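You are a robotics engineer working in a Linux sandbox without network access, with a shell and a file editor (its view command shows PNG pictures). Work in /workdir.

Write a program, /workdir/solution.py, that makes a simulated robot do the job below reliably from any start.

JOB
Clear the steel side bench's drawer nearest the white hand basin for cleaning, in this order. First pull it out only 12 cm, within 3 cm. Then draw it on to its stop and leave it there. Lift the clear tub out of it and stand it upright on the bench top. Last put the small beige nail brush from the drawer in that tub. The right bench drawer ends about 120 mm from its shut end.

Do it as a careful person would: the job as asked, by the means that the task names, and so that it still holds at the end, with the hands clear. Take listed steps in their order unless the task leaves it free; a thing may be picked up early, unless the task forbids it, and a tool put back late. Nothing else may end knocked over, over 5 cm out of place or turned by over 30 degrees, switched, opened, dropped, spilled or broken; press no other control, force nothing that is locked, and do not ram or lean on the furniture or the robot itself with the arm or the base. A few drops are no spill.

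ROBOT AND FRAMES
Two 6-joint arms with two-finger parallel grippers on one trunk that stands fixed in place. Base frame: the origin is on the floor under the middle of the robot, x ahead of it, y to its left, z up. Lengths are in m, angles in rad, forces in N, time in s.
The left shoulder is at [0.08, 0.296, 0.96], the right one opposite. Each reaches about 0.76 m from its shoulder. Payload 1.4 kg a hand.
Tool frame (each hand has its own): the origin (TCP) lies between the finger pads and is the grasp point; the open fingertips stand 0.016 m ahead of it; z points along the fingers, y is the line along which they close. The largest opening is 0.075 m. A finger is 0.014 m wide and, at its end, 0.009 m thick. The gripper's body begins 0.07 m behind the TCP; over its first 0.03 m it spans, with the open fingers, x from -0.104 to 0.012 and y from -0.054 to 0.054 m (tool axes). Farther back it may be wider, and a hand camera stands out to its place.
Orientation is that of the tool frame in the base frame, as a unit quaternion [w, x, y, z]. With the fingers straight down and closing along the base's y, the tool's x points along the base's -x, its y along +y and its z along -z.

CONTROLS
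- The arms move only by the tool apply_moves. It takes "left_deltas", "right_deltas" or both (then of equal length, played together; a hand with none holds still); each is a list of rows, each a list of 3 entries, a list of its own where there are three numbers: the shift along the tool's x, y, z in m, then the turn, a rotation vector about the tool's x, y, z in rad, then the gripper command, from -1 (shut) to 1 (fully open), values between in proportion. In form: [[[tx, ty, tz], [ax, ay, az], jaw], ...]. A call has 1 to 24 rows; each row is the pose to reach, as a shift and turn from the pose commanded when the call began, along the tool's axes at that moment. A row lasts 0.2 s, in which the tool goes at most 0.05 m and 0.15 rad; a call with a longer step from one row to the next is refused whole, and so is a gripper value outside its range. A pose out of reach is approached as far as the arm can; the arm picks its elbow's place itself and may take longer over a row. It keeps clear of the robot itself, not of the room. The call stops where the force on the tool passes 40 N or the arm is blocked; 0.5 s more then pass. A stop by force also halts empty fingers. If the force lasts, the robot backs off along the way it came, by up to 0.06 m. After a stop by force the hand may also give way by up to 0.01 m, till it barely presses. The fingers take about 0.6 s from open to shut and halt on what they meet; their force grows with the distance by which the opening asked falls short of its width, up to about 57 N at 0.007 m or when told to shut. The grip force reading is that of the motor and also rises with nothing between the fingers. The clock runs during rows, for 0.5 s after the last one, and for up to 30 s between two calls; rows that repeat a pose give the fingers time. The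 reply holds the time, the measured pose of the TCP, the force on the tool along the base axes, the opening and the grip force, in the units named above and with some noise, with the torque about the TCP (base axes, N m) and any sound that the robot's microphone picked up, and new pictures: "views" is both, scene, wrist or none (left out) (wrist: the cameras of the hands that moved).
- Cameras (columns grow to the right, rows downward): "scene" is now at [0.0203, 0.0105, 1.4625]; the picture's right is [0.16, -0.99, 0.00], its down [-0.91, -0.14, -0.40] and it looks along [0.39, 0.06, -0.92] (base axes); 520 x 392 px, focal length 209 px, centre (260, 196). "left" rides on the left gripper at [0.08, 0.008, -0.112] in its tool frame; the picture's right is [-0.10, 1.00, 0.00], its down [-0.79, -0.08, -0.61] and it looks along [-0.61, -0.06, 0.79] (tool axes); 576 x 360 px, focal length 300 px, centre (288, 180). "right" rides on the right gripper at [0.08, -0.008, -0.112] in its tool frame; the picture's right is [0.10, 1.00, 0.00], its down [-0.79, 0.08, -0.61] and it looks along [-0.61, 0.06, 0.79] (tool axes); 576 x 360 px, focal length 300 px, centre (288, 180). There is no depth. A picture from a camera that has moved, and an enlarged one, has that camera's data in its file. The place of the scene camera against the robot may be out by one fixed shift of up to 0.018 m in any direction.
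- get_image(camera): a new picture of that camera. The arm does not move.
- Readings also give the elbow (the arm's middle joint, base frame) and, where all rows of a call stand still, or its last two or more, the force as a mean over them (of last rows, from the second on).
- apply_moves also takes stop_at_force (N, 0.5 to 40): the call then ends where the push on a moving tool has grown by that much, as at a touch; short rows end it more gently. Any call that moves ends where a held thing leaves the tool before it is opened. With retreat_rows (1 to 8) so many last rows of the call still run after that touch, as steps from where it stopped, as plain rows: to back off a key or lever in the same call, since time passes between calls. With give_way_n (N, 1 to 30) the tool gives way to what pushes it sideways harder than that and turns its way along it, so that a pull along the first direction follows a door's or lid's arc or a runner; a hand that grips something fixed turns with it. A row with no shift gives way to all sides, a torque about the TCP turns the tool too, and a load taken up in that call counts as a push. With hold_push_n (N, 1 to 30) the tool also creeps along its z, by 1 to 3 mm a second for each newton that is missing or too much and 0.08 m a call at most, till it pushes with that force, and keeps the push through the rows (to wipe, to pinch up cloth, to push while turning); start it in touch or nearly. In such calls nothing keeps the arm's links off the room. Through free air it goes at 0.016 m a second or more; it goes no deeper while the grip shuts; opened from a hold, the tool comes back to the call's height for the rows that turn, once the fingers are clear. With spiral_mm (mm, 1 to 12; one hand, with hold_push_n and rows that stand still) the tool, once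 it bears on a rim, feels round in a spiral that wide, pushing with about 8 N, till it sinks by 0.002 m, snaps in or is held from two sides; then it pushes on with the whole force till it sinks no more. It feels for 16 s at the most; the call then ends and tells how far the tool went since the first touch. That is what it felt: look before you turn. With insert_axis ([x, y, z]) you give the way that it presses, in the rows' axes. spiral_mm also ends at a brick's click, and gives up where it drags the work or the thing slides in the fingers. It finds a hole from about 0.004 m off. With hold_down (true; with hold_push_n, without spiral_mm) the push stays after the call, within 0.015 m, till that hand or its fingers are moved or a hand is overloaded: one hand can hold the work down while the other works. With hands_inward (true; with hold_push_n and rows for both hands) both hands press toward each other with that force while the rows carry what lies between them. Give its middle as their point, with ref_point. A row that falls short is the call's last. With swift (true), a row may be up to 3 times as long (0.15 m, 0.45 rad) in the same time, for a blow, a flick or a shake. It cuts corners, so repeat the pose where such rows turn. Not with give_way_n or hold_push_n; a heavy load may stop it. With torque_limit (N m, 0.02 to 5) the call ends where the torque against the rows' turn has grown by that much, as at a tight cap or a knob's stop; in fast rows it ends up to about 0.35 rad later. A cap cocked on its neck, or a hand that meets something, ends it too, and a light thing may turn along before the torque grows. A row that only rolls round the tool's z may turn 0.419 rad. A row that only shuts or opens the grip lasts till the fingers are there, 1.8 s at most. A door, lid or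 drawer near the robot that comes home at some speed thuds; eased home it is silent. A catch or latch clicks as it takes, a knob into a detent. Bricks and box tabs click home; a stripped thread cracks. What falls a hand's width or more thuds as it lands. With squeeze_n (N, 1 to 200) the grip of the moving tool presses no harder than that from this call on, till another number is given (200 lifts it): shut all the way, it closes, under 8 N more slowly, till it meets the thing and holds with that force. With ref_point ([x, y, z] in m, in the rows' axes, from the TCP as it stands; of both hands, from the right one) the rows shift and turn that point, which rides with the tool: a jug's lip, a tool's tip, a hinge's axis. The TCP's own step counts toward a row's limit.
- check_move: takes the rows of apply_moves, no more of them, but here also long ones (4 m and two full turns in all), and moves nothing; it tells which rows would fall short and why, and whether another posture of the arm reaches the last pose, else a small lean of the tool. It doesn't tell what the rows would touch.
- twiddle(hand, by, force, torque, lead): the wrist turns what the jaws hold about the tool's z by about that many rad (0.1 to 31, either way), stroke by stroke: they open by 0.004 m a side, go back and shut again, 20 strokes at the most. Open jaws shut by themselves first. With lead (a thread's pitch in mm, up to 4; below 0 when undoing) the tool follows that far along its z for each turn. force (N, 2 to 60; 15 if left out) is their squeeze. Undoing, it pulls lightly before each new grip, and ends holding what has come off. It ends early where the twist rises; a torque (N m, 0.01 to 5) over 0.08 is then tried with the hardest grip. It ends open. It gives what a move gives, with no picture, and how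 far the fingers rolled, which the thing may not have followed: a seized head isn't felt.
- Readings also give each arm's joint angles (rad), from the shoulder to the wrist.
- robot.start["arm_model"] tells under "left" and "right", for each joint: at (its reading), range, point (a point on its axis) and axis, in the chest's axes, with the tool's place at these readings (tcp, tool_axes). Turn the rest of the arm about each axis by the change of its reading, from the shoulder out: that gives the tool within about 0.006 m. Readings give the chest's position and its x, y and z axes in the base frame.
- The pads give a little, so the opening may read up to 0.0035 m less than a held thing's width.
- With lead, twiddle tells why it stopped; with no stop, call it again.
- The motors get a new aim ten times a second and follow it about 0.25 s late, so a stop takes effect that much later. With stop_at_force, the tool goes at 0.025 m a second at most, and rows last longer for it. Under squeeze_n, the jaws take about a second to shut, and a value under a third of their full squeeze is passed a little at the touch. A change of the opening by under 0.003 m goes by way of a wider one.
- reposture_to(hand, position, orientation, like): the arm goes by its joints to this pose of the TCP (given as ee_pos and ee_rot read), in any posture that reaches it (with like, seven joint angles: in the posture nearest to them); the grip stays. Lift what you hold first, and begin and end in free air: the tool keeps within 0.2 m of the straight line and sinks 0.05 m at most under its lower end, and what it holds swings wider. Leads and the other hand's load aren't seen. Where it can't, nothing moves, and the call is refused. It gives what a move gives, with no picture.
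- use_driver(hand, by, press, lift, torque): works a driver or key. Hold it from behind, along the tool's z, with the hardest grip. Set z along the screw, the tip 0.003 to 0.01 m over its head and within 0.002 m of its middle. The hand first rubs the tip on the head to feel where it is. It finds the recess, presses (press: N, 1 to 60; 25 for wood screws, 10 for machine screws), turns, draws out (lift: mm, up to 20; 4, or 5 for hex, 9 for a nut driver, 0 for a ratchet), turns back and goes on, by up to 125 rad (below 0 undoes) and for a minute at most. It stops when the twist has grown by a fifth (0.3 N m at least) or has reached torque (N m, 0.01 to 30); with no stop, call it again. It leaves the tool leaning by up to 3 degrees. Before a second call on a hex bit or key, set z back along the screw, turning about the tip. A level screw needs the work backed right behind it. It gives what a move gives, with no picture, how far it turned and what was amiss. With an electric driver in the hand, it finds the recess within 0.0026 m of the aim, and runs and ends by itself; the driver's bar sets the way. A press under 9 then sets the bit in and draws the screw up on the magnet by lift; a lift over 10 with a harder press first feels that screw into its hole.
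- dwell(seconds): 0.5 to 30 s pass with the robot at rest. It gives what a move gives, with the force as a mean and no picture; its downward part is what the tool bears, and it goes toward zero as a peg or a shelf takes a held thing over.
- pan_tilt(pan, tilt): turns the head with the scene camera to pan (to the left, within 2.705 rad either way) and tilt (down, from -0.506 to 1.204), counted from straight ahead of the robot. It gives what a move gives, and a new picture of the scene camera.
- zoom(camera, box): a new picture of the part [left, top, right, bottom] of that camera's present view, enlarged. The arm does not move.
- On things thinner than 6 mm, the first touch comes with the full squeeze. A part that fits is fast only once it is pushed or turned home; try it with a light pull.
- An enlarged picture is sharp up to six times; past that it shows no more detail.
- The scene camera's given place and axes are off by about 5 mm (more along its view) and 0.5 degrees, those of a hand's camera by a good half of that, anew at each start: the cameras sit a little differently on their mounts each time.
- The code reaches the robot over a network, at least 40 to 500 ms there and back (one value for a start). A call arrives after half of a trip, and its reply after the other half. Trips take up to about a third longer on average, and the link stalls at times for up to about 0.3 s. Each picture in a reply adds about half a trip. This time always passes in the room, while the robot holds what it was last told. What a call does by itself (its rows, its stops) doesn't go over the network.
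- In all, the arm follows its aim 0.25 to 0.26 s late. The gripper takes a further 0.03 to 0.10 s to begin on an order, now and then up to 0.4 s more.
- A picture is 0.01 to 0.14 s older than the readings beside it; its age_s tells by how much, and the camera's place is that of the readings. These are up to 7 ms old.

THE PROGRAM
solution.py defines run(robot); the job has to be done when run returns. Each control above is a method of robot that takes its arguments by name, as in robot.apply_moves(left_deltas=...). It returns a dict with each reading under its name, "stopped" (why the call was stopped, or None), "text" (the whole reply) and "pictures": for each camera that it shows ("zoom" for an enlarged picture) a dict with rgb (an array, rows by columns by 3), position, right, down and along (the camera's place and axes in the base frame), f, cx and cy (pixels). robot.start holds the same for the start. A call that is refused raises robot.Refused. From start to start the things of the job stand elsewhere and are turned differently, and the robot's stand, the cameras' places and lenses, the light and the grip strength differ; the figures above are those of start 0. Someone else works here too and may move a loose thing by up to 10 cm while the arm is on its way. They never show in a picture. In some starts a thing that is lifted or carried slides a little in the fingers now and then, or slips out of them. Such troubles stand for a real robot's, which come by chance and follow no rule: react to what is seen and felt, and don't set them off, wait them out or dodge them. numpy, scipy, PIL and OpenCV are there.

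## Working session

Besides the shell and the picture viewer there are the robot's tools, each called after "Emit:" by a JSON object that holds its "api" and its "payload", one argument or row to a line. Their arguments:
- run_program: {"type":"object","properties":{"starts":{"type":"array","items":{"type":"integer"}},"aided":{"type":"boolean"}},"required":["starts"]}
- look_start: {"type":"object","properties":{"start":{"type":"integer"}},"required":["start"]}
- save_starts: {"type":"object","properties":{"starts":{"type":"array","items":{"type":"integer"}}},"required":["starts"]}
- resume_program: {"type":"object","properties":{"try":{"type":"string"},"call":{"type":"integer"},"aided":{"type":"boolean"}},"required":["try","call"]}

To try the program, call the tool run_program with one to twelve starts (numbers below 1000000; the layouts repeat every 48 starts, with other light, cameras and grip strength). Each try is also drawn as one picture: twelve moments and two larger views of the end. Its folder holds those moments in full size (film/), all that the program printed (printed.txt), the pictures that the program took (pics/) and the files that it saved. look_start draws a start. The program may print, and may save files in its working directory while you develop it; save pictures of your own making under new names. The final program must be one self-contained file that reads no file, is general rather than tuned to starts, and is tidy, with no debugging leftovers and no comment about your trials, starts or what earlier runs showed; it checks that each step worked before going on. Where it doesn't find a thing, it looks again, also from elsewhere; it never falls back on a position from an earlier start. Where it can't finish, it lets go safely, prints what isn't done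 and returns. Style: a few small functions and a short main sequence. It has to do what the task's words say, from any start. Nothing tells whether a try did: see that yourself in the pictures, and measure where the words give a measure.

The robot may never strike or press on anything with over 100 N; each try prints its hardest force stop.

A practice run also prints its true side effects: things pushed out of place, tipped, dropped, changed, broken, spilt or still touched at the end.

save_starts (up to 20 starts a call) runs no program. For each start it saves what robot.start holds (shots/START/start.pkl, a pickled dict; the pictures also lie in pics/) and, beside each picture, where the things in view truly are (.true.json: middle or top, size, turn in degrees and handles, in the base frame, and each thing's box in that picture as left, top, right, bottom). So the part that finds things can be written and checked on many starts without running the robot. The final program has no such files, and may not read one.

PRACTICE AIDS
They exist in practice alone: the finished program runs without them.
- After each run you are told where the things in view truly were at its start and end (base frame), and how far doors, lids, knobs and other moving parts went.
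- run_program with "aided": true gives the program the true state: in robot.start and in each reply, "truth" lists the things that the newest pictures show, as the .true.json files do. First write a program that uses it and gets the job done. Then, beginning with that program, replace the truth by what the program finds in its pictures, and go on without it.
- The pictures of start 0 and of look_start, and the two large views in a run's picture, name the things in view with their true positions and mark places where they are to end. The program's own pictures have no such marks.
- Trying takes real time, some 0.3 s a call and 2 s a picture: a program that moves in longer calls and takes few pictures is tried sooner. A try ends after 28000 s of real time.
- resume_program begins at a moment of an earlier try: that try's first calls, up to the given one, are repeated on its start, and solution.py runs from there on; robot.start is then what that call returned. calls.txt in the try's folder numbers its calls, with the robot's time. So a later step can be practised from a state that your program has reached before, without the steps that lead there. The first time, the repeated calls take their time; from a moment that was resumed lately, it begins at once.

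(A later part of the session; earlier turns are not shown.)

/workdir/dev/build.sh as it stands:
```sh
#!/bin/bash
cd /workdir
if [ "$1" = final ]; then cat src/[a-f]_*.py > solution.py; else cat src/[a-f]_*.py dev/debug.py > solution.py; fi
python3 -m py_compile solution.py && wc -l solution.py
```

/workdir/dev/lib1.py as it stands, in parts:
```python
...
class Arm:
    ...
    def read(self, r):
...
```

```bash
cd /workdir; cat src/d_arm.py src/e_plan.py
```

```text
# ---------------------------------------------------------------- what must not touch

def hand_balls(opening):
    """Balls that fill a hand, as rows of centre and radius in the tool's frame."""
    finger = [(0, 0.011, 0.006), (-0.002, -0.003, 0.007), (-0.002, -0.02, 0.009), (-0.018, -0.010, 0.007),
              (-0.036, -0.024, 0.009), (-0.004, -0.04, 0.011), (-0.03, -0.045, 0.012), (-0.058, -0.038, 0.011),
              (-0.083, -0.053, 0.012), (-0.002, -0.066, 0.013), (-0.045, -0.068, 0.013), (-0.088, -0.07, 0.013)]
    balls = [(x, side * (opening / 2 + radius), z, radius) for x, z, radius in finger for side in (-1, 1)]
    balls += [(x, y, -0.075, 0.014) for x in (-0.09, -0.002) for y in (-0.028, 0, 0.028)]
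    balls += [(-0.044, 0, -0.1, 0.034), (-0.044, 0, -0.135, 0.034), (0.04, 0, -0.1, 0.014), (0.085, 0, -0.12, 0.026)]
    return np.array(balls)


def box_gap(points, low, high):
    beyond = [np.maximum(low[i] - points[..., i], points[..., i] - high[i]) for i in range(3)]
    outside = np.sqrt(sum(np.maximum(part, 0) ** 2 for part in beyond))
    return outside + np.minimum(np.maximum(np.maximum(beyond[0], beyond[1]), beyond[2]), 0)


def beyond_flange(local):
    """How far points in the tub's frame lie outside its outline, seen from above."""
    corner = np.abs(local[..., :2]) - TUB + TUB_CORNER
    return norm(np.maximum(corner, 0)) + np.minimum(corner.max(-1), 0) - TUB_CORNER


def tub_gap(points, tub):
    local = tub.inverse().points(points)
    outside, above = beyond_flange(local), local[..., 2] - TUB_HEIGHT
    wall = np.hypot(outside + FLANGE - DRAFT * np.minimum(above, 0) / TUB_HEIGHT, np.maximum(above, 0))
    return np.minimum(wall, np.hypot(np.maximum(np.abs(outside + FLANGE / 2) - FLANGE / 2, 0), above))


class Room:
    """What is known of the surroundings: the drawer's travel, the things on the bench top, the tub's pose."""

    def __init__(self, bench):
        self.bench, self.out, self.clutter, self.tub = bench, 0.0, None, None

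    def gap(self, points, **changes):
        """The distance from each point to the nearest obstacle, with the drawer's travel or the tub changed if given."""
        face, tub = FACE - changes.get("out", self.out), changes.get("tub", self.tub)
        top, _, front, floor, *sides = solids(FACE - face)
        boxes = [top + [-0.003 * V, 0.12 * UP * (self.clutter is None)], front, floor - 0.016 * UP, *sides,
                 ((-2, FACE, 0), (END, 1, TOP - 0.02)), ((-0.47, -0.006, 0.74), (-0.34, 1, 0.76)), ((END + 0.2, -2, 0), (2, 2, 2))]
        gaps = [box_gap(points, *box) for box in boxes]
        gaps += [box_gap(self.bench.points(points), (-0.3, -corner[1], 0), corner) for corner in ((0.16, 0.4, 0.89), (0.12, 0.36, 1.04))]
        if "out" not in changes:
            gaps.append(box_gap(points, (-0.065, face - 0.043, HANDLE - 0.006), (0.065, face, HANDLE + 0.006)))
        if self.clutter:
            gaps.append(self.clutter.gap(points))
        if tub:
            gaps.append(tub_gap(points, tub) + 0.006)
        return np.min(gaps, 0)


def shortfall(value, wish):
    """A cost: none where the value meets the wish, 5 where it is zero, and steeply more below."""
    return 5 * np.maximum(0, 1 - value / wish) ** 3


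# ---------------------------------------------------------------- the robot

class Arm:
    """One arm, moved by true poses in the bench's frame."""

    REST = np.array([-0.5, -0.5, 2.1, 0.5, np.pi / 2, 0])
    RADII = np.array([0.05, 0.05, 0.04, 0.04, 0.04, 0.05])

    def __init__(self, robot, side, room):
        self.robot, self.side, self.room, self.base = robot, side, room, room.bench.inverse()
        self.chain = Chain(robot.start["arm_model"][side], self.base @ Pose(robot.start["chest position"]))
        self.correction = Correction([0.7, 1.0, 1.0, 3.5, 2, 4], 0.008, 0.2)
        self._read(robot.start)
        self.aim, self.opening, self.opened = self.reading, 0.075, 0.075
        self.trail, self.sag, self.load = None, 0.0, np.zeros((0, 4))

    @property
    def pose(self):
        return self.reading.moved(*self._error(self.reading))

    def bearing(self, point):
        offset = point - self.chain.pivots[0]
        return np.arctan2(offset[..., 1], offset[..., 0])

    def distance(self, point):
        return norm((point - self.chain.pivots[0])[..., :2])

    @property
    def busy(self):
        """Whether the fingers are shut or the hand is down among things."""
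        return self.opening == 0 or self.pose.place[2] < TOP + 0.12

    def balls(self, pose, balls):
        """The centres and radii of these balls on the tool and of those that fill the arm."""
        centres = np.concatenate([pose.points(balls[:, :3]), self.chain.inverse(pose)[2]], -2)
        return centres, np.r_[balls[:, 3], self.RADII]

    def cost(self, pose, balls, wish=0.02, **changes):
        """How far each pose falls short of being well within reach and clear of the room."""
        joints, spare, _ = self.chain.inverse(pose + -self.correction.error[6:])
        joints = joints - self.correction.error[:6]
        play = np.minimum(joints - self.chain.limits[:, 0], self.chain.limits[:, 1] - joints).min(-1)
        centres, radii = self.balls(pose, balls)
        clearance = (self.room.gap(centres.astype(np.float32), **changes) - radii).min(-1)
        return shortfall(clearance, wish) + shortfall(spare, 0.025) + shortfall(play, 0.2)

    def look(self):
        """A picture from the hand, matched to the bench; this also corrects the arm's pose."""
        view = View(self.robot.get_image(camera=self.side)["pictures"][self.side], self.room.bench)
        balls = np.r_[hand_balls(self.width)[:-2], self.load]
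        view.hide(self.reading.points(balls[:, :3]), 1.3 * balls[:, 3])
        self.correction.register(view, *self.chain.forward(self.joints)[1:], self.room.out)
        return view

    def move(self, target, step=0.012, within=None):
        """Goes straight to a pose and, if a tolerance is given, makes up for the joints' trailing."""
        for _ in range(4):
            self._glide(self.aim.moved(*self.reading.offset(self._reading_at(target))), step)
            if within is None or norm(self.pose.place - target.place) < within:
                return
            lag = self.aim.place - self.reading.place - self.sag * UP
            require(norm(lag) < 0.02 + self.sag, "the hand met something on its way")

    def settle(self, target):
        """Goes softly to a pose without making up for anything, so that what the hand bears comes to rest."""
        self._glide(self._reading_at(target), 0.01)

    def travel(self, target):
        """Goes to a pose by the joints, on a bow that keeps clear of the room and, with a load, near the straight way."""
        first, last = self.chain.inverse(self.aim)[0], self.chain.inverse(self._reading_at(target))[0]
        balls, start = np.r_[hand_balls(max(self.width, self.opening)), self.load], self.pose

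        def path(bow, count):
            parts = np.linspace(0, 1, count + 1).reshape((-1,) + (1,) * bow.ndim)
            return first + parts * (last - first) + np.sin(np.pi * parts) * bow * np.abs(bow)

        def cost(*bow):
            joints = path(stack(*bow), 24) + self.correction.error[:6]
            poses = self.chain.forward((joints[1:] + joints[:-1]) / 2)[0] + self.correction.error[6:]
            aside = np.abs((poses.place - start.place) @ unit(np.cross(UP, target.place - start.place))).max(0)
            return (norm(np.diff(joints, axis=0)) * (2 + 12 * self.cost(poses, balls, 0.05))).sum(0) + 8 * len(self.load) * aside

        bow = search(cost, [(-0.85, 0.85)] * 6, 400)[1]
        fine = self.chain.forward(path(bow, 100))[0]
        shifts, twists = fine[:-1].offset(fine[1:])
        count = 2 + int(100 * max(norm(shifts).max() / 0.035, norm(twists).max() / 0.11))
        self._play(self.chain.forward(path(bow, count)[1:])[0])

    def rest(self):
        """Goes out of the way, and commands that pose outright: rows that fell short leave the robot's aim elsewhere."""
        if norm(self.joints - self.REST) > 0.3:
            self.travel(self.chain.forward(self.REST)[0])
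            aim = self.room.bench @ self.aim
            with suppress(self.robot.Refused):
                self._read(self.robot.reposture_to(hand=self.side, position=aim.place.tolist(), like=self.posture,
                                                   orientation=np.roll(Rotation.from_matrix(aim.axes).as_quat(), 1).tolist()))

    def take(self, least, most, what):
        """Shuts the fingers on something of about this width."""
        self.opened = self.opening
        self._grip(0.0)
        require(least < self.width < most, f"the fingers missed {what}")

    def lift(self, sag):
        """Takes up what the fingers hold, allowing for the arm's sag, and keeps the way from here."""
        self.trail, self.sag = [], sag
        self._glide(self.aim + (sag + 0.014) * UP, 0.012)

    def release(self, opening):
        """Eases off, then opens the fingers."""
        self.trail, self.sag, self.load = None, 0.0, self.load[:0]
        self._glide(self.reading, 0.012)
        self._grip(opening)

    def let_go(self):
        """Takes back what it still carries, the way it came, and withdraws from whatever it is at."""
        trail, self.trail = self.trail, None
        for part in reversed(trail if trail and self.width > 0.001 else []):
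            self._glide(part[-1], 0.012)
            self._play(part[::-1])
        self.release(self.opening or self.opened)
        self.move(hover(self.pose))

    def _grip(self, opening):
        self.opening = opening
        self._play(self.aim.line(self.aim, np.zeros(5)))

    def _glide(self, aim, step):
        shift, twist = self.aim.offset(aim)
        count = 1 + int(1.5 * max(norm(shift) / step, norm(twist) / (4 * step)))
        self._play(self.aim.line(aim, (1 - np.cos(np.linspace(0, np.pi, count + 1)[1:])) / 2))

    def _error(self, reading):
        _, axes, pivots = self.chain.forward(self.chain.inverse(reading)[0])
        return np.split(lever(axes, pivots, reading.place) @ self.correction.error, 2)

    def _reading_at(self, target):
        reading = target
        for _ in range(3):
            reading = target.moved(*np.negative(self._error(reading)))
        return reading

    def _read(self, reply):
        axes = Rotation.from_quat(np.roll(reply[self.side + "_ee_rot"], -1)).as_matrix()
        self.reading = self.base @ Pose(reply[self.side + "_ee_pos"], axes)
        self.posture, self.width = list(reply[self.side + "_joint angles"]), reply[self.side + "_width"]
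        self.joints = np.array(self.posture)[self.chain.live]

    def _play(self, poses):
        jaw = float(np.clip(self.opening / 0.0375 - 1, -1, 1))
        for first in range(0, len(poses.place), 24):
            part = poses[first:first + 24]
            steps = self.aim.inverse() @ part
            rows = [[shift, twist, jaw] for shift, twist in zip(steps.place.tolist(), turn_of(steps.axes).tolist())]
            reply = self.robot.apply_moves(**{self.side + "_deltas": rows})
            self._read(reply)
            self.aim = self.reading if reply["stopped"] else part[-1]
            require(not reply["stopped"], f"the {self.side} arm was stopped ({reply['stopped']})")
            if self.trail is not None:
                self.trail.append(part)


class Head:
    """The scene camera, turned to the drawer and left there."""

    def __init__(self, robot):
        self.robot, self.picture = robot, robot.start["pictures"]["scene"]
        self.correction = Correction([0.6] * 3, 0.012, 0.03)

    def find_bench(self):
        """The bench's frame in the base frame."""
        for pan in (None, 0.0, 0.5, -0.5, 1.0, -1.0):
            if pan is not None:
                self._turn(pan, 0.8)
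            shown, bench = bench_in(View(self.picture))
            if shown > 40:
                x, y, z = bench.place + HANDLE * UP - self.picture["position"]
                self._turn(np.arctan2(y, x), min(np.arctan2(-z, np.hypot(x, y)), 1.2))
                picture = self._enlarged(bench, HANDLE * UP, 0.36)
                shown, bench = bench_in(View(picture))
                view = View(picture, bench)
                if shown > 80 and self._register(view, 0.0) > 60:
                    bench = bench @ Pose(-self.correction.error[3:] * [1, 1, 0])
                    self.correction.error[3:5] = 0
                    return bench
        raise Failed("the bench and its drawer were not found")

    def look(self, room, arms, point, radius):
        """An enlarged picture round a point, matched to the bench, with the arms marked as hiding what lies behind."""
        view = View(self._enlarged(room.bench, point, radius), room.bench)
        self._register(view, room.out)
        for arm in arms:
            centres, radii = arm.balls(arm.pose, np.r_[hand_balls(arm.width), arm.load])
            view.hide(centres, radii + 0.008)
        return view

    def _turn(self, pan, tilt):
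        self.picture = self.robot.pan_tilt(pan=float(pan), tilt=float(tilt))["pictures"]["scene"]

    def _register(self, view, out):
        return self.correction.register(view, np.eye(3), np.tile(view.place, (3, 1)), out)

    def _enlarged(self, bench, point, radius):
        wide = View(self.picture, bench)
        size = np.array(wide.rgb.shape[1::-1])
        half = size / 2 * min(1, 2 * wide.focal * radius / norm(point - wide.place) / size[0])
        centre = np.clip(wide.pixel(point), half, size - half)
        box = np.r_[centre - half, centre + half].astype(int).tolist()
        return self.robot.zoom(camera="scene", box=box)["pictures"]["zoom"]


# ---------------------------------------------------------------- choosing the grasps

DOWNWARD = np.diag([-1.0, 1.0, -1.0])
HANDLE_OPENING, TUB_OPENING, FLANGE_OPENING, BRUSH_OPENING, RELEASE_OPENING, DRAG_OPENING = 0.04, 0.055, 0.04, 0.06, 0.05, 0.004
BRUSH_CORE = stack(np.linspace(-0.032, 0.032, 5), 0, BRUSH_HEIGHT / 2)

Plan = namedtuple("Plan", "cost arm values")


def pointing(yaw, tilt, lean=0.0):
    """Tool axes with the fingers down, tilted toward the heading yaw and leant across it."""
    return about(UP, yaw) @ about(U, lean) @ about(V, -tilt) @ DOWNWARD


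def standing(u, v, z, yaw):
    return Pose(stack(u, v, z), about(UP, yaw))


def hover(grasp):
    return grasp.back(0.06) + 0.05 * UP


def raised(pose):
    return pose + np.maximum(TOP + 0.07 - pose.place[..., 2:], 0) * UP


def way_cost(arm, first, last, count, balls, wish=0.02, **changes):
    return arm.cost(first.line(last, np.linspace(0, 1, count)), balls, wish, **changes).max(0)


def best_of(arms, cost, ranges, count=2000):
    """The arm and the parameters that cost least."""
    found = [(arm, *search(lambda *values: cost(arm, *values), ranges, count)) for arm in arms]
    return min((Plan(least, arm, values) for arm, least, values in found), key=lambda plan: plan.cost)


def safe(plan, what):
    require(plan.cost < 20, f"there is no safe way to {what}")
    return plan.arm, plan.values


def plan_pull(arms, first, last):
    """The arm, and its grasp on the shut drawer's handle, for a pull between two travels."""
    def grasp(pitch, yaw, along):
        axes = about(U, np.pi / 2 - pitch) @ about(V, yaw) @ DOWNWARD
        return Pose(stack(along, 0, HANDLE), axes).back(0.006)

    def cost(arm, pitch, yaw, along):
        held, balls = grasp(pitch, yaw, along), hand_balls(HANDLE_OPENING)[2:]
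        start, end = held + -first * V, held + -(last + 0.015) * V
        return (way_cost(arm, start.back(0.1), start, 3, balls, out=first) + arm.cost(start.back(0.1), balls, out=first)
                + way_cost(arm, end, end.back(0.035), 2, balls, out=last)
                + (pitch - 0.44) ** 2 + yaw ** 2 + 10 * np.abs(along) + 0.5 * (arm.side == "left"))

    arm, values = safe(best_of(arms, cost, [(0.2, 0.8), (-0.7, 0.7), (-0.022, 0.022)], 800), "pull the drawer")
    return arm, grasp(*values)


def plan_survey(arm, point):
    """A pose from which the hand's camera looks down on a point, past the fingers."""
    def pose(heading, tilt, distance):
        return Pose(point, pointing(arm.bearing(point) + heading, tilt)) @ Pose(stack(0.35 * distance - 0.08, 0, 0.112 - distance))

    def cost(heading, tilt, distance):
        return (arm.cost(pose(heading, tilt, distance), hand_balls(0.075), 0.06)
                + heading ** 2 + (tilt - 0.2) ** 2 + 3 * np.abs(distance - 0.33))

    return pose(*search(cost, [(-0.8, 0.8), (-0.2, 0.9), (0.25, 0.5)], 400)[1])


def wall_grasp(wall, tilt, depth, aside=0.0):
    """A pinch on or beside the middle of a wall, in the tub's frame: four headings, each with a left and a right wall."""
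    quarter, side = np.floor(wall) % 4, np.where(wall < 4, 1, -1)
    across = np.where(quarter % 2, TUB[0], TUB[1]) - FLANGE / 2
    along = aside + depth * (np.tan(tilt) - 1 / np.tan(tilt + 0.585)) / 2
    return Pose(axes=about(UP, quarter * np.pi / 2)) @ Pose(stack(along, side * across, TUB_HEIGHT - depth), pointing(0.0, tilt))


def tub_way(tub, held, goal, tip):
    """The tub's poses on its way: clear of the bench top's edge, up, over its goal, and down on one edge of its foot."""
    reach = tub.points(RIM)[..., 1]
    shift = np.maximum(FACE - TRAVEL + 0.035 - reach.min(-1), 0) - np.maximum(reach.max(-1) - EDGE + 0.025, 0)
    free = tub + stack(0, shift * (tub.place[..., 2] < WALL), 0.014)
    down = goal @ Pose(stack(0, 0, 0.06 * np.abs(np.sin(tip))), turn(-stack(tip) * held.axes[..., 1]))
    lift = np.where(goal.place[..., 2] < WALL, 0.02, 0.045)
    return free, free + stack(0, 0, goal.place[..., 2] + lift - free.place[..., 2]), down + stack(0, 0, lift), down


def carry_cost(arm, tub, grip, goal, tip):
    """The cost of taking the tub with this grip, carrying it to a goal and letting it go there."""
    held, opened, shut = wall_grasp(*grip), hand_balls(TUB_OPENING), hand_balls(FLANGE)
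    free, high, over, down = tub_way(tub, held, goal, tip)
    rims = high.line(over, np.linspace(0.4, 1, 3)).points(RIM)
    rims[-1], rims[..., 2] = goal.points(RIM), goal.place[..., 2:] + TUB_HEIGHT
    return (way_cost(arm, hover(tub @ held), tub @ held, 3, opened, tub=tub)
            + np.maximum(arm.cost(free @ held, shut, tub=None), way_cost(arm, high @ held, over @ held, 4, shut, tub=None))
            + way_cost(arm, down @ held, hover(down @ held), 3, opened, tub=goal)
            + shortfall(arm.room.gap(rims, tub=None).min((0, -1)), 0.045) + 40 * (0.035 - grip[2]) + 5 * tip ** 2)


def crowding(room, tub, brush):
    """The cost of standing the tub so near the drawer's walls and the brush."""
    spare = beyond_flange(tub.inverse().points(brush.points(BRUSH_CORE))).min(-1) if brush else 1.0
    return shortfall(spare, 0.025) + shortfall(room.gap(tub.points(RIM), tub=None).min(-1), 0.025)


def plan_tub(arms, tub, brush):
    """The arm, its grasp and the tub's way: to the bench top or, where that is too far, first along the drawer."""
    grips = [(0, 7.999), (0, 1.1), (0.014, 0.035)]
    on_top = [(-0.25, 0.03), (0.07, 0.25), (-1.2, 1.2), (-0.3, 0.45)]
    in_drawer = [(-0.09, 0.09), (-0.22, -0.07), (-1, 1)]

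    def goal(arm, wall, u, v, heading):
        return standing(u, v, TOP, arm.bearing(stack(u, v, TOP)) + heading - np.floor(wall) * np.pi / 2)

    def direct(arm, start, *values):
        grip, (u, v, heading, tip) = values[:3], values[3:]
        nearest = np.min([other.distance(stack(u, v, TOP)) for other in arms], 0)
        return (carry_cost(arm, start, grip, goal(arm, grip[0], u, v, heading), tip)
                + shortfall(v - 0.06, 0.065) + 4 * (nearest - 0.6))

    def spot(arm, u, v, heading):
        return standing(u, v, FLOOR, arm.bearing(stack(u, v, FLOOR)) + heading)

    def later(arm, u, v, heading, side, *values):
        stage = spot(arm, u, v, heading)
        return direct(arm, stage, 4.0 * (side > 0), *values) + crowding(arm.room, stage, brush)

    def staged(arm, u, v, heading, quarter, *grip):
        stage = spot(second.arm, u, v, heading + np.floor(quarter) * np.pi / 2)
        now = carry_cost(arm, tub, grip, stage, 0 * u) + 10 * np.abs(grip[3])
        return np.hypot(now, later(second.arm, u, v, heading, *second.values[3:]))

    best = best_of(arms, lambda arm, *values: direct(arm, tub, *values), grips + on_top, 3000)
    if best.cost > 2 and tub.place[2] < WALL:
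        second = best_of(arms, later, in_drawer + [(-1, 1)] + grips[1:] + on_top, 3000)
        first = best_of(arms, staged, in_drawer + [(0, 3.999)] + grips + [(-0.03, 0.01)], 4000)
        if first.cost + 0.7 < best.cost:
            arm, (u, v, heading, quarter, *grip) = safe(first, "move the tub")
            return arm, wall_grasp(*grip), TUB_OPENING, spot(second.arm, u, v, heading + np.floor(quarter) * np.pi / 2), 0.0
    arm, values = safe(best, "move the tub")
    return arm, wall_grasp(*values[:3]), TUB_OPENING, goal(arm, values[0], *values[3:6]), values[6]


def plan_righting(arms, tub, brush):
    """The arm, its pinch on the top of the fallen tub's flange, and a pose from which the tub sinks onto its foot."""
    upward = unit(tub.axes[2] * [1, 1, 0])
    ridge, heel = np.cross(UP, upward), -upward * (SHELL[len(RIM):] @ upward).max()
    top = Pose(TUB_HEIGHT * UP + upward * ((RIM @ upward).max() + 0.008), stack(ridge, UP, upward))

    def grasp(side, tilt, along):
        return top @ Pose(stack(along, 0, 0), pointing(np.pi * (side > 0), tilt))

    def tipped(u, v, yaw, angle):
        axes = about(UP, yaw) @ tub.axes @ about(ridge, angle)
        return Pose(stack(u, v, FLOOR) - axes @ heel, axes)

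    def cost(arm, side, tilt, along, *spot):
        held, down, balls = grasp(side, tilt, along), tipped(*spot, 0.7), hand_balls(FLANGE_OPENING)
        way = (tub + 0.045 * UP).line(down + 0.045 * UP, np.linspace(0.3, 1, 4)).points(np.r_[RIM, SHELL[len(RIM):]][::2])
        return (sum(way_cost(arm, pose @ held, hover(pose @ held), 3, balls, tub=None) for pose in (tub, down))
                + shortfall(arm.room.gap(way, tub=None).min((0, -1)), 0.025) + crowding(arm.room, tipped(*spot, LYING), brush)
                + 3 * tilt ** 2 + 1000 * along ** 2 + 0.3 * spot[2] ** 2)

    ranges = [(-1, 1), (-1, 1), (-0.04, 0.04), (-0.15, 0.15), (-0.28, -0.02), (-1.5, 1.5)]
    arm, values = safe(best_of(arms, cost, ranges, 3000), "right the tub")
    return arm, grasp(*values[:3]), FLANGE_OPENING, tipped(*values[3:], 0.7)


def brush_balls(held):
    """Balls that fill the brush, in the frame of the tool that holds it so."""
    return np.c_[held.inverse().points(BRUSH_CORE), np.full(len(BRUSH_CORE), 0.019)]


def over_rim(pose, load):
    """A pose in the tub's frame, raised until the load is well over the rim."""
    return pose + stack(0, 0, TUB_HEIGHT + 0.06 - pose.points(load[:, :3])[..., 2].min(-1))


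def plan_release(arm, load, tub):
    """The plan, with a pose in the tub's frame, that holds the brush lowest over the tub's floor."""
    balls = np.r_[hand_balls(RELEASE_OPENING), load]

    def pose(yaw, tilt, lean, x, y, z):
        axes = pointing(yaw, tilt, lean)
        return Pose(stack(x, y, z) - axes @ load[:, :3].mean(0), axes)

    def cost(arm, *values):
        local = pose(*values)
        brush = local.points(load[:, :3])
        return (way_cost(arm, tub @ local, tub @ over_rim(local, load), 6, balls, tub=tub)
                + shortfall(-beyond_flange(brush).max(-1) - FLANGE - 0.015, 0.025)
                + shortfall(brush[..., 2].min(-1) - 0.019, 0.012) + 25 * (values[5] - 0.03) + 0.3 * values[2] ** 2)

    ranges = [(-np.pi, np.pi), (-0.3, 1.5), (-0.6, 0.6), (-0.04, 0.04), (-0.04, 0.04), (0.025, 0.13)]
    plan = best_of([arm], cost, ranges, 3000)
    return plan._replace(values=pose(*plan.values))


def plan_drag(arms, brush, shift):
    """The plan, with a pose in the brush's frame, that has the fingertips just over its back to drag it so far."""
    def touch(yaw, tilt, lean):
        return Pose((0, 0, BRUSH_HEIGHT + 0.008), pointing(yaw, tilt, lean)).back(0.016)

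    def cost(arm, yaw, tilt, lean):
        over, balls = brush @ touch(yaw, tilt, lean), hand_balls(DRAG_OPENING)
        return way_cost(arm, hover(over), over, 4, balls) + arm.cost(over + shift, balls) + 2 * (tilt ** 2 + lean ** 2)

    plan = best_of(arms, cost, [(-np.pi, np.pi), (-0.6, 0.8), (-0.5, 0.5)])
    return plan._replace(values=touch(*plan.values))


def plan_brush(arms, brush, tub, limit):
    """The arm and its grasp across the brush or, where that costs over the limit, a drag clear of the drawer's walls."""
    def grasp(side, skew, tilt, lean, along, height):
        return standing(0, 0, 0, np.pi * (side > 0)) @ Pose(stack(along, 0, height + 0.015 * np.abs(lean)), pointing(skew, tilt, lean))

    def cost(arm, side, skew, tilt, lean, along, height):
        held, balls = brush @ grasp(side, skew, tilt, lean, along, height), hand_balls(BRUSH_OPENING)
        end = np.clip(0.3 * (arm.distance(tub.place) - 0.6), 0, 0.025)
        return (way_cost(arm, hover(held), held, 4, balls) + way_cost(arm, hover(held), raised(hover(held)), 3, balls)
                + 8 * skew ** 2 + 0.3 * tilt ** 2 + 3 * lean ** 2 + 600 * (along - end) ** 2 + 40 * (height - 0.022))

    ranges = [(-1, 1), (-0.3, 0.3), (-0.6, 1.0), (-0.5, 0.5), (-0.033, 0.033), (0.022, 0.032)]
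    plans = [best_of([arm], cost, ranges, 3000) for arm in arms]
    totals = [plan.cost + plan_release(plan.arm, brush_balls(grasp(*plan.values)), tub).cost for plan in plans]
    best, inward = plans[np.argmin(totals)], np.clip(brush.place, (-0.085, -0.21, 0), (0.085, -0.1, 1)) - brush.place
    if best.cost > limit and brush.place[2] < WALL and norm(inward) > 0.015:
        return *safe(plan_drag(arms, brush, inward), "drag the brush"), DRAG_OPENING, inward
    arm, values = safe(best, "take the brush")
    return arm, grasp(*values), BRUSH_OPENING, None
```

```bash
cd /workdir; cat src/f_steps.py; cat dev/debug.py
```

```text
# ---------------------------------------------------------------- the job

Thing = namedtuple("Thing", "name finder symmetry")
THE_TUB, THE_BRUSH = Thing("the tub", tub_in, np.pi / 2), Thing("the brush", brush_in, np.pi)
THE_TILTED_TUB = Thing("the tilted tub", lambda view, floor: (0.0, None), 0.0)  # One picture is too little to place it.
SEEN, GLIMPSED, ATTEMPTS = 0.33, 0.28, 10


def floor_under(pose):
    return FLOOR if pose.place[2] < WALL else TOP


class Worker:
    """The robot at the bench, with what it knows of the room."""

    MIDDLES = {FLOOR: np.array([0, -0.14, 0.74]), TOP: np.array([-0.1, 0.2, 0.88])}

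    def __init__(self, robot):
        self.robot, self.head, self.mishaps = robot, Head(robot), 0
        self.room = Room(self.head.find_bench())
        self.arms = [Arm(robot, side, self.room) for side in ("left", "right")]

    def rest(self, but=None):
        for arm in self.arms:
            if arm is not but:
                arm.rest()

    def let_go(self):
        for arm in self.arms:
            for _ in range(3 if arm.busy else 0):
                with suppress(Failed, self.robot.Refused):
                    arm.let_go()
                    break

    def overview(self, floor):
        return self.head.look(self.room, self.arms, self.MIDDLES[floor], 0.36 if floor < WALL else 0.5)

    def survey(self, arm, point):
        self.rest(but=arm)
        arm.opening = 0.075
        arm.travel(plan_survey(arm, point))
        return arm.look()

    def find(self, thing):
        """The thing's pose in the drawer or on the bench top, seen by the head or else from a hand, or None."""
        self.rest()
        for arm in (None, *self.arms):
            found = [thing.finder(self.survey(arm, middle) if arm else self.overview(floor), floor)
                     for floor, middle in self.MIDDLES.items()]
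            score, pose = max(found, key=lambda entry: entry[0])
            if score > SEEN:
                return pose
        return None

    def find_tilted_tub(self):
        views = [self.survey(arm, self.MIDDLES[FLOOR]) for arm in self.arms]
        self.rest()
        score, tub = tilted_tub_in(views + [self.overview(FLOOR)])
        require(score > GLIMPSED, "the tub was not found")
        return tub

    def check_unmoved(self, thing, pose, arm):
        """Makes sure that neither the hand's camera nor the head now sees the thing elsewhere."""
        floor = floor_under(pose)
        score, new = max(thing.finder(arm.look(), floor), thing.finder(self.overview(floor), floor), key=lambda entry: entry[0])
        require(score < SEEN or followed(thing, pose, new)[1] < 0.025, f"{thing.name} was moved")

    def approach(self, thing, pose, plan):
        """Has a close look at a thing and puts the open fingers round it. Returns its pose and the plan."""
        for _ in range(3):
            arm, grasp, opening, *way = plan(pose)
            score, new = thing.finder(self.survey(arm, pose.place + 0.04 * UP), floor_under(pose))
            pose, moved = followed(thing, pose, new) if score > SEEN else (pose, 0.0)
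            if moved < 0.01:
                break
        require(moved < 0.02, f"{thing.name} did not stay in its place")
        arm.opening = opening
        arm.travel(hover(pose @ grasp))
        self.check_unmoved(thing, pose, arm)
        arm.move(hover(pose @ grasp), within=0.004)
        arm.move(pose @ grasp, within=0.004)
        return pose, arm, *way


def followed(thing, old, new):
    """The new pose, turned as little from the old one as the thing's symmetry allows, and how far apart they are."""
    shift, twist = old.offset(new)
    yaw = wrap(twist[2], thing.symmetry)
    return old.moved(shift, yaw * UP), norm(shift) + 0.06 * abs(yaw)


def pull_drawer(worker, goal):
    """True if the drawer stands at this travel; otherwise pulls it there."""
    room = worker.room
    worker.rest()
    if room.out > 0:
        shown, out = drawer_in(worker.overview(FLOOR))
        if shown > 25:
            room.out = min(out, TRAVEL)
    if abs(room.out - goal) < (0.008 if goal == TRAVEL else 0.02):
        return True
    arm, grasp = plan_pull(worker.arms, room.out, goal)
    handle = grasp + -room.out * V
    arm.opening = HANDLE_OPENING
    arm.travel(handle.back(0.1))
    arm.look()
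    arm.move(handle.back(0.05))
    arm.look()
    arm.move(handle.back(0.04), within=0.003)
    arm.move(handle)
    arm.take(0.005, 0.017, "the handle")
    shut = arm.pose + room.out * V
    room.out = goal
    arm.move(shut + -goal * V, within=None if goal == TRAVEL else 0.005)
    for _ in range(12 if goal == TRAVEL else 0):
        before = arm.pose
        arm.move(before + -0.007 * V)
        if (before.place - arm.pose.place) @ V < 0.003:
            break
    require(arm.width > 0.005, "the handle slipped from the fingers")
    arm.release(HANDLE_OPENING)
    arm.move(arm.pose.back(0.035))
    return False


def right_tub(worker, tub, brush):
    """Takes the tub that lies on its side in the drawer by its flange, and tips it back onto its foot."""
    tub, arm, down = worker.approach(THE_TILTED_TUB, tub, lambda pose: plan_righting(worker.arms, pose, brush))
    arm.move(arm.pose + -0.016 * UP)
    arm.take(0.001, 0.012, "the tub's flange")
    held = tub.inverse() @ arm.pose
    arm.lift(sag=0.03)
    arm.move(tub @ held + 0.045 * UP)
    arm.move(down @ held + 0.045 * UP, within=0.01)
    arm.settle(down @ held)
    arm.release(0.075)
    arm.move(hover(arm.pose))


def carry_tub(worker, thing, tub, brush):
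    """Takes the tub by a wall and stands it on the bench top, or a stage toward it."""
    tub, arm, goal, tip = worker.approach(thing, tub, lambda pose: plan_tub(worker.arms, pose, brush))
    arm.take(0.001, 0.025, "the tub")
    held = tub.inverse() @ arm.pose
    free, high, over, down = (pose @ held for pose in tub_way(tub, held, goal, tip))
    arm.lift(sag=0.03)
    arm.move(free)
    arm.move(high, 0.02, within=0.015)
    arm.move(over, 0.02, within=0.01)
    arm.settle(down)
    arm.release(TUB_OPENING)
    worker.room.tub = goal
    arm.move(hover(arm.pose))


def stand_tub(worker):
    """True if the tub stands on the bench top; otherwise works toward that."""
    room, brush = worker.room, None
    upright = worker.find(THE_TUB)
    room.tub = tub = upright or worker.find_tilted_tub()
    if floor_under(tub) == TOP and tub.place[1] > EDGE + (0.03 if worker.mishaps else 0.05):
        return True
    if floor_under(tub) == FLOOR:
        brush = worker.find(THE_BRUSH)
        worker.rest()
        room.clutter = Clutter(worker.overview(TOP))
    if tub.axes[2, 2] < 0.5:
        right_tub(worker, tub, brush)
    else:
        carry_tub(worker, THE_TUB if upright else THE_TILTED_TUB, tub, brush)
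    return False


def carry_brush(worker, arm, brush, tub):
    """Takes the brush that lies between the fingers and lets it go low inside the tub."""
    arm.take(0.025, 0.045, "the brush")
    arm.load = brush_balls(brush.inverse() @ arm.pose)
    inside = safe(plan_release(arm, arm.load, tub), "put the brush in the tub")[1]
    low, high = tub @ inside, tub @ over_rim(inside, arm.load)
    arm.lift(sag=0.006)
    arm.move(hover(arm.pose))
    arm.move(raised(arm.pose), 0.02)
    arm.travel(high)
    worker.check_unmoved(THE_TUB, tub, arm)
    arm.move(high, within=0.004)
    arm.move(low)
    require(norm(arm.pose.place - low.place) < 0.035, "the hand did not get down into the tub")
    arm.release(RELEASE_OPENING)
    arm.move(high)


def put_brush(worker):
    """True if the brush lies in the tub on the bench top; otherwise puts it there."""
    if not stand_tub(worker):
        return False
    tub, brush = worker.room.tub, worker.find(THE_BRUSH)
    require(brush, "the brush was not found")
    if floor_under(brush) == TOP and beyond_flange((tub.inverse() @ brush).place) < 0.005:
        return True
    limit = 3 / (1 + worker.mishaps)
    brush, arm, drag = worker.approach(THE_BRUSH, brush, lambda pose: plan_brush(worker.arms, pose, tub, limit))
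    if drag is None:
        carry_brush(worker, arm, brush, tub)
    else:
        arm.move(arm.pose + -0.022 * UP)
        arm.move(arm.pose + drag)
        arm.release(DRAG_OPENING)
        arm.move(hover(arm.pose))
    return False


def until_done(worker, what, step, *arguments):
    """Repeats a step until it sees its work done, letting go safely after each mishap."""
    for _ in range(ATTEMPTS):
        try:
            if step(worker, *arguments):
                return
        except (Failed, worker.robot.Refused) as mishap:
            print(f"Trouble while trying to {what}: {mishap}")
            worker.mishaps += 1
            worker.let_go()
    with suppress(Failed, worker.robot.Refused):
        worker.rest()
    raise Failed(f"could not {what}, nor do what comes after")


def run(robot):
    try:
        worker = Worker(robot)
        until_done(worker, "pull the drawer out 12 cm", pull_drawer, FIRST_PULL)
        until_done(worker, "draw the drawer to its stop", pull_drawer, TRAVEL)
        until_done(worker, "stand the tub on the bench top", stand_tub)
        until_done(worker, "put the brush in the tub", put_brush)
        until_done(worker, "leave the drawer at its stop", pull_drawer, TRAVEL)
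        print("Done.")
    except (Failed, robot.Refused) as reason:
        print("Not done:", reason)


# ================================================================ debug add-on
import pickle, time, traceback, sys
np.set_printoptions(precision=3, suppress=True, linewidth=170)
LOG, TRUTH, STATE = [], {}, {}
BR = np.column_stack([unit(np.array([1., -1, 0])), unit(np.array([1., 1, 0])), UP])
def note(*a): print('%5.0f' % STATE.get('t', 0), *a, file=open('detail.txt', 'a'))
def yaw_of(p): return np.degrees(np.arctan2(p.axes[1, 0], p.axes[0, 0]))
def true_pose(name):
    t = TRUTH.get(name)
    if t is None or 'O' not in STATE: return None
    p = (np.array(t['centre']) - STATE['O']) @ BR; p[2] = t['foot_top_z'][0]
    return Pose(p, about(UP, np.radians(t['yaw'] + 45)))
def caller():
    f = sys._getframe(2); names = []
    while f:
        if f.f_code.co_name not in ('call', 'wrapped', 'run', '_run', '<lambda>', '_play', '<module>', 'until_done', '_glide', '<listcomp>', 'best_of', '_grip') and f.f_code.co_filename == caller.__code__.co_filename: names.append(f.f_code.co_name)
        f = f.f_back
    return '.'.join(names[::-1])
class Spy:
    def __init__(s, robot): s.robot, s.start, s.Refused, s.n = robot, robot.start, robot.Refused, 0; s.take('start', robot.start)
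    def take(s, name, r):
        STATE['t'] = r.get('t', STATE.get('t', 0))
        for t in r.get('truth', []) or []:
            TRUTH[t['name']] = t
            if t['name'] == 'right bench drawer' and 'O' not in STATE:
                STATE['O'] = (np.array(t['handles'][0]) + t['now'] * BR[:, 1]) * [1, 1, 0]
        LOG.append((name, r))
    def __getattr__(s, name):
        def call(**kw):
            try: r = getattr(s.robot, name)(**kw)
            except s.Refused as e: note('TEXT refused', name, e); raise
            s.n += 1; who = caller(); s.take(who, r)
            if name == 'reposture_to': note('#%d reposture' % s.n, kw['hand'], np.round(1000 * (np.array(kw['position']) - r[kw['hand'] + '_ee_pos'])), [l[:150] for l in r['text'].split('\n') if not l.startswith(('t:', 'left_', 'right_', 'chest', 'head', 'truth'))])
            if name == 'apply_moves':
                side = [k for k in kw if k.endswith('deltas')][0][:-7]
                STATE['last'] = '#%d %s %s rows %d f %s w %.4f g %.0f %s' % (s.n, who, side[0], len(kw[side + '_deltas']), np.round(np.array(r[side + '_wrist_force']) @ BR).astype(int), r[side + '_width'], r[side + '_gripper_force'], r['stopped'] or '')
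                for l in r['text'].split('\n'):
                    if not l.startswith(('t:', 'left', 'right', 'chest', 'head', 'truth')): note('TEXT', l[:200])
            return r
        return call
def after(owner, name, fn):
    old = getattr(owner, name) if owner else globals()[name]
    def wrapped(*a, **k):
        r = old(*a, **k); fn(r, *a); return r
    setattr(owner, name, wrapped) if owner else globals().__setitem__(name, wrapped)
def show_find(name):
    def fn(r, view, floor, *a):
        t = true_pose(name) if floor else None
        e = '' if t is None else 'err %s %.0f tilt %s' % (np.round(1000 * (r[1].place - t.place)), wrap(yaw_of(r[1]) - yaw_of(t), 180), TRUTH[name].get('tilt'))
        note('  find', name, 'head' if view.place[2] > 1.4 else 'hand', floor, '%.2f' % r[0], r[1].place, '%.0f' % yaw_of(r[1]), e)
    return fn
after(None, 'tub_in', show_find('clear tub')); after(None, 'brush_in', show_find('nail brush'))
THE_TUB, THE_BRUSH = THE_TUB._replace(finder=tub_in), THE_BRUSH._replace(finder=brush_in)
after(None, 'drawer_in', lambda r, *a: note('  drawer', np.round(r, 3), TRUTH.get('right bench drawer', {}).get('now')))
def show_reg(r, c, view, *a):
    note('  reg %.0f' % r, np.round(np.degrees(c.error[:-3]), 1), np.round(1000 * c.error[-3:]))
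    LOG[-1][1]['view'] = (view.place, view.axes, view)
after(Correction, 'register', show_reg)
def show_bench(r, *a):
    STATE['bench'] = r
    if 'O' in STATE: note('  bench err', np.round(1000 * (r.place - STATE['O']) @ BR), np.round(yaw_of(r) + 45, 2), 'base', (-STATE['O'] @ BR)[:2])
after(Head, 'find_bench', show_bench)
def held_note(a):
    if a.opening > 0 or a.width < 0.012: return ''
    n = 'nail brush' if a.width > 0.027 else 'clear tub'; t = TRUTH.get(n)
    if not t or 'O' not in STATE: return ''
    c = (np.array(t['centre']) - STATE['O']) @ BR
    return '| in hand %s foot %.3f tilt %s' % (np.round(1000 * (c - a.pose.place) @ a.pose.axes).astype(int), t['foot_top_z'][0], t['tilt'])
after(Arm, '_play', lambda r, a, *k: note(STATE['last'], 'at', a.pose.place, 'lag', np.round(1000 * (a.aim.place - a.reading.place)).astype(int), '%.0f' % np.degrees(norm(a.aim.offset(a.reading)[1])), held_note(a)))
_search = search
def search(cost, ranges, count=2000):
    t = time.time(); r = _search(cost, ranges, count); who = caller().split('.')[-1]
    if who != 'travel' or r[0] > 40: note('  search', who, '%.1f' % r[0], np.round(r[1], 3).tolist())
    return r
_Failed = Failed.__init__
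def _failed(s, *a): _Failed(s, *a); note('FAILED', *a)
Failed.__init__ = _failed
_run = run
def run(robot):
    try:
        _run(Spy(robot))
    except Exception:
        print(traceback.format_exc()[-700:])
    if TRUTH:
        t, b = true_pose('clear tub'), true_pose('nail brush')
        if t and b: print('END out', TRUTH['right bench drawer']['now'], 'tub', t.place, TRUTH['clear tub']['tilt'], 'brush', b.place - t.place)
    for n, r in LOG:
        if 'view' in r: r['view'] = r['view'][:2] + (r['view'][2].seen,)
    b = STATE.get('bench', Pose())
    pickle.dump(LOG + [('bench', {'bench': (b.place, b.axes)})], open('log.pkl', 'wb'))
after(None, 'tilted_tub_in', lambda r, *a: note('  tilted', '%.2f' % r[0], r[1].place, r[1].axes[:, 2], TRUTH.get('clear tub', {}).get('tilt')))
```

```bash
cd /workdir; cat dev/d.sh; ls runs | grep 026; grep -n -B25 -A12 FAILED runs/026_start69/detail.txt | cut -c1-220
```

```text
#!/bin/bash
# d.sh run [from-pattern]
sed -n "/${2:-.}/,\$p" /workdir/runs/$1/detail.txt | cut -c1-200 | sed 's/pull_drawer/P/; s/stand_tub/T/; s/put_brush/B/; s/carry_brush/c/; s/approach/a/; s/  */ /g; s/\[ /[/g; s/ rows / /; s/ g 0 / /'
026_start47
026_start53
026_start64
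026_start67
026_start69
026_start72
026_start79
026_start85
026_start86
026_start91
026_start92
026_start98
57-   82   search plan_tub 1306.6 [7.996, 1.1, 0.014, -0.119, 0.099, -0.242, 0.011]
58-   82   search plan_tub 2.7 [0.441, 0.93, 0.014, -0.102, 0.106, 0.395, 0.44]
59-   82   search plan_tub 28.8 [-0.076, -0.07, -0.202, 0.052, 0.969, 0.019, -0.113, 0.082, -0.258, 0.203]
60-   82   search plan_tub 2.5 [0.049, -0.183, -0.193, -0.371, 0.88, 0.014, -0.115, 0.099, 0.432, 0.415]
61-   82   search plan_tub 389.5 [-0.083, -0.077, 0.393, 0.295, 7.95, 1.1, 0.014, -0.03]
62-   82   search plan_tub 2.5 [0.029, -0.095, 0.617, 0.267, 0.447, 0.86, 0.026, -0.017]
63-   82   search plan_survey 0.1 [-0.007, 0.492, 0.33]
64-  123 #48 stand_tub.carry_tub.approach.survey.travel r rows 18 f [ -7 -12  -2] w 0.0753 g 0  at [ 0.002 -0.163  0.903] lag [-3  2 -6] 1 
65-  123   reg 98 [-0.1  0.7  0.6  4.4  1.4  2.7] [4. 2. 7.]
66-  123   find clear tub hand 0.682 0.63 [ 0.069 -0.051  0.682] 84 err [-7. -4.  1.] 1 tilt 0
67-  128 #50 stand_tub.carry_tub.approach.travel r rows 8 f [ 6  8 -1] w 0.0548 g 0  at [-0.007 -0.086  0.845] lag [-2  3  9] 1 
68-  128   reg 81 [-0.2  1.   0.8  4.3  1.3  2.4] [5. 3. 6.]
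69-  128   find clear tub hand 0.682 0.40 [ 0.061 -0.049  0.682] 81 err [-15.  -2.   1.] -2 tilt 0
70-  128   reg 174 [-0.2  0.2 -0.1] [ 0.  5. 11.]
71-  128   find clear tub head 0.682 0.27 [ 0.059 -0.061  0.682] 150 err [-17. -14.   1.] 67 tilt 0
72-  131 #53 stand_tub.carry_tub.approach.move r rows 2 f [5 8 0] w 0.0548 g 0  at [-0.008 -0.082  0.852] lag [-3  2 11] 1 
73-  134 #54 stand_tub.carry_tub.approach.move r rows 13 f [ 0 -2  1] w 0.0548 g 0  at [-0.003 -0.03   0.787] lag [-3 -1 -9] 1 
74-  135 #55 stand_tub.carry_tub.approach.move r rows 3 f [ -7 -13   4] w 0.0548 g 0  at [-0.005 -0.035  0.767] lag [-1 -1 -8] 1 
75-  137 #56 stand_tub.carry_tub.take r rows 5 f [-2 -4  2] w 0.0171 g 51  at [-0.002 -0.032  0.772] lag [ -5  -3 -13] 2 | in hand [ 34 -87  21] foot 0.680 tilt 2
76-  139 #57 stand_tub.carry_tub.lift r rows 6 f [ 2  3 -4] w 0.0171 g 51  at [-0.006 -0.04   0.781] lag [ 0  4 23] 2 | in hand [ 37 -86  22] foot 0.678 tilt 5
77-  141 #58 stand_tub.carry_tub.move r rows 6 f [ 4  7 -4] w 0.0170 g 50  at [-0.011 -0.089  0.784] lag [ 9  7 27] 4 | in hand [ 35 -83  27] foot 0.678 tilt 5
78-  145 #59 stand_tub.carry_tub.move r rows 16 f [-2 -2 -4] w 0.0170 g 51  at [-0.002 -0.084  0.998] lag [ 9  5 24] 5 | in hand [ 40 -79  23] foot 0.894 tilt 5
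79-  149 #60 stand_tub.carry_tub.move r rows 18 f [ -4 -14  -5] w 0.0170 g 51  at [-0.162  0.068  1.002] lag [ 0  5 40] 7 | in hand [ 48 -87  22] foot 0.866 tilt 23
80-  150 TEXT stops so far: 1
81-  150 TEXT stopped in row 2 (right hand): the arm was blocked; the commanded pose is now the measured one
82:  150 FAILED the right arm was stopped (stopped in row 2 (right hand): the arm was blocked; the commanded pose is now the measured one)
83-  153 TEXT stops so far: 2
84-  153 TEXT stopped in row 8 (right hand): the arm was blocked; the commanded pose is now the measured one
85:  153 FAILED the right arm was stopped (stopped in row 8 (right hand): the arm was blocked; the commanded pose is now the measured one)
86-  154 TEXT stops so far: 2
87-  154 #63 let_go.let_go.release r rows 1 f [1 1 1] w 0.0170 g 51  at [-0.167  0.065  0.986] lag [0 0 0] 0 | in hand [ 46 -86  22] foot 0.850 tilt 20
88-  156 TEXT stops so far: 2
89-  156 #64 let_go.let_go.release r rows 5 f [ 0 -1 -2] w 0.0547 g 0  at [-0.165  0.069  0.994] lag [-1 -3 -8] 2 
90-  158 TEXT stops so far: 2
91-  158 #65 let_go.let_go.move r rows 11 f [1 7 1] w 0.0547 g 0  at [-0.162  0.012  1.057] lag [ 2 -3 -7] 3 
92-  165 TEXT stops so far: 2
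93-  165 #66 stand_tub.find.rest.rest.travel r rows 23 f [2 1 3] w 0.0547 g 0  at [ 0.007 -0.53   1.071] lag [-1 -3 13] 5 
94-  166 #67 reposture right [1. 1. 1.] ['stops so far: 2']
95-  166   reg 199 [-0.3  0.2 -0.2] [ 0.  5. 10.]
96-  166   find clear tub head 0.682 0.19 [ 0.033 -0.027  0.682] 0 err [ 104. -131. -178.] -85 tilt 0
97-  166   reg 167 [-0.3  0.1 -0.2] [-0.  5. 10.]
```

```bash
cd /workdir; grep -n -B25 -A12 FAILED runs/026_start53/detail.txt | cut -c1-220
```

```text
89-  147   find clear tub head 0.86 0.55 [-0.088  0.088  0.86 ] 12 err [-2. -5.  0.] -1 tilt 0
90-  147   reg 210 [-0.5 -0.2 -0.4] [-3.  6.  1.]
91-  147   find nail brush head 0.682 0.56 [-0.141 -0.073  0.682] 63 err [ 2. -1.  1.] 3 tilt 0
92-  147   reg 165 [-0.5 -0.2 -0.4] [-3.  7.  1.]
93-  147   find nail brush head 0.86 0.19 [-0.214  0.016  0.86 ] 93 err [-71.  88. 179.] 33 tilt 0
94-  147   search plan_brush 13.5 [-0.928, 0.047, 0.736, -0.387, -0.028, 0.025]
95-  147   search plan_brush 1.6 [-1.0, 0.261, 0.688, 0.429, 0.033, 0.022]
96-  147   search plan_release 1.5 [0.356, 0.989, -0.058, 0.005, 0.003, 0.091]
97-  147   search plan_release 1.4 [1.34, 1.483, -0.002, -0.022, -0.015, 0.083]
98-  147   search plan_survey 0.0 [0.001, 0.214, 0.33]
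99-  173 #73 put_brush.approach.survey.travel r rows 19 f [ -2 -13  -3] w 0.0747 g 0  at [-0.158 -0.152  0.931] lag [ 1 -1 -4] 1 
100-  173   reg 154 [-0.7  1.1  1.3  1.6  0.4 -1.1] [1. 5. 8.]
101-  173   find nail brush hand 0.682 0.67 [-0.145 -0.075  0.682] 63 err [-2. -3.  1.] 3 tilt 0
102-  179 #75 put_brush.approach.travel r rows 14 f [-2 -6  2] w 0.0595 g 0  at [-0.114 -0.085  0.81 ] lag [-5 -2 -7] 1 
103-  179   reg 103 [-0.6  0.5  0.1  3.6  0.4 -1.1] [12.  3. -1.]
104-  179   find nail brush hand 0.682 0.45 [-0.135 -0.081  0.682] 63 err [ 8. -9.  1.] 3 tilt 0
105-  179   reg 156 [-0.5 -0.2 -0.4] [-3.  7.  1.]
106-  179   find nail brush head 0.682 0.56 [-0.141 -0.073  0.682] 63 err [ 2. -1.  1.] 3 tilt 0
107-  183 #78 put_brush.approach.move r rows 3 f [2 2 1] w 0.0595 g 0  at [-0.121 -0.088  0.799] lag [-3 -1 -4] 0 
108-  184 #79 put_brush.approach.move r rows 1 f [ 0 -2  0] w 0.0595 g 0  at [-0.121 -0.088  0.799] lag [-1  0  1] 0 
109-  184 #80 put_brush.approach.move r rows 1 f [ 0 -1 -2] w 0.0595 g 0  at [-0.12  -0.089  0.799] lag [0 2 4] 1 
110-  185 #81 put_brush.approach.move r rows 1 f [-1 -3 -2] w 0.0595 g 0  at [-0.12  -0.088  0.8  ] lag [1 3 7] 1 
111-  188 #82 put_brush.approach.move r rows 13 f [ -3 -11   4] w 0.0595 g 0  at [-0.126 -0.042  0.722] lag [-4  0 -4] 0 
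112-  190 #83 put_brush.approach.move r rows 2 f [ -2 -10   4] w 0.0595 g 0  at [-0.13  -0.043  0.713] lag [-3 -2 -7] 1 
113-  192 #84 put_brush.carry_brush.take r rows 5 f [-1 -2  2] w 0.0000 g 46  at [-0.13  -0.042  0.712] lag [-3 -3 -6] 1 
114:  192 FAILED the fingers missed the brush
115-  192 #85 let_go.let_go.release r rows 1 f [-1 -6  2] w 0.0000 g 46  at [-0.129 -0.043  0.713] lag [-1  0  0] 0 
116-  194 #86 let_go.let_go.release r rows 5 f [-1 -3  1] w 0.0599 g 0  at [-0.129 -0.043  0.713] lag [-1  0  0] 0 
117-  198 #87 let_go.let_go.move r rows 13 f [ 1  5 -1] w 0.0599 g 0  at [-0.12  -0.083  0.798] lag [ 0 -2  6] 1 
118-  205 #89 put_brush.stand_tub.find.rest.rest.travel r rows 3 f [2 0 3] w 0.0599 g 0  at [ 0.066 -0.524  1.088] lag [-1 -2 -4] 1 
119-  206 #90 reposture right [-2. -1. -3.] []
120-  206   reg 208 [-0.5 -0.2 -0.4] [-3.  7.  1.]
121-  206   find clear tub head 0.682 0.17 [ 0.037 -0.029  0.682] 0 err [ 123. -122. -178.] -13 tilt 0
122-  206   reg 165 [-0.5 -0.2 -0.4] [-3.  7.  0.]
123-  206   find clear tub head 0.86 0.54 [-0.088  0.088  0.86 ] 12 err [-2. -5.  0.] -1 tilt 0
124-  206   reg 211 [-0.5 -0.2 -0.4] [-3.  7.  1.]
125-  206   find nail brush head 0.682 0.47 [-0.153 -0.089  0.682] 81 err [ 1. -1.  1.] -3 tilt 0
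126-  206   reg 165 [-0.5 -0.2 -0.4] [-3.  7.  0.]
```

```bash
cd /workdir; dev/build.sh final; python3 -m pyflakes solution.py 2>&1 | head; python3 - <<'E'
import ast,re,collections
s=open('solution.py').read(); t=ast.parse(s)
names=collections.Counter(re.findall(r'[A-Za-z_]\w*',s))
defs=set()
for n in ast.walk(t):
    if isinstance(n,(ast.FunctionDef,ast.ClassDef)): defs.add(n.name)
    if isinstance(n,ast.Name) and isinstance(n.ctx,ast.Store): defs.add(n.id)
    if isinstance(n,ast.Attribute) and isinstance(n.ctx,ast.Store): defs.add(n.attr)
    if isinstance(n,ast.arg): defs.add(n.arg)
print('once only:',[d for d in defs if names[d]<2])
print('longest lines',sorted(len(l) for l in s.split('\n'))[-8:])
for n in ast.walk(t):
    if isinstance(n,ast.FunctionDef):
        loads={m.id for m in ast.walk(n) if isinstance(m,ast.Name) and isinstance(m.ctx,ast.Load)}
        st={m.id for m in ast.walk(n) if isinstance(m,ast.Name) and isinstance(m.ctx,ast.Store)}|{a.arg for a in n.args.args}
        u=st-loads-{'_','self'}
        if u: print(n.name,u)
print([l for l in s.split('\n') if '#' in l])
print(re.findall(r'open\(|truth|pickle|print\(.*',s))
E
md5sum solution.py; cp solution.py /workdir/dev/final_a.py
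```

```text
1284 solution.py
python3.13: No module named pyflakes
once only: ['__add__', '__getitem__', 'run', '__matmul__']
longest lines [129, 131, 131, 134, 135, 137, 137, 140]
['# ---------------------------------------------------------------- geometry', "# ---------------------------------------------------------------- pictures and the bench's edges", '# ---------------------------------------------------------------- kinematics', '# ---------------------------------------------------------------- finding the things', '# ---------------------------------------------------------------- what must not touch', '# ---------------------------------------------------------------- the robot', '# ---------------------------------------------------------------- choosing the grasps', '# ---------------------------------------------------------------- the job', 'THE_TILTED_TUB = Thing("the tilted tub", lambda view, floor: (0.0, None), 0.0)  # One picture is too little to place it.']
['print(f"Trouble while trying to {what}: {mishap}")', 'print("Done.")', 'print("Not done:", reason)']
50ea197327bdbc7991c0e8c0071880f8  solution.py
```

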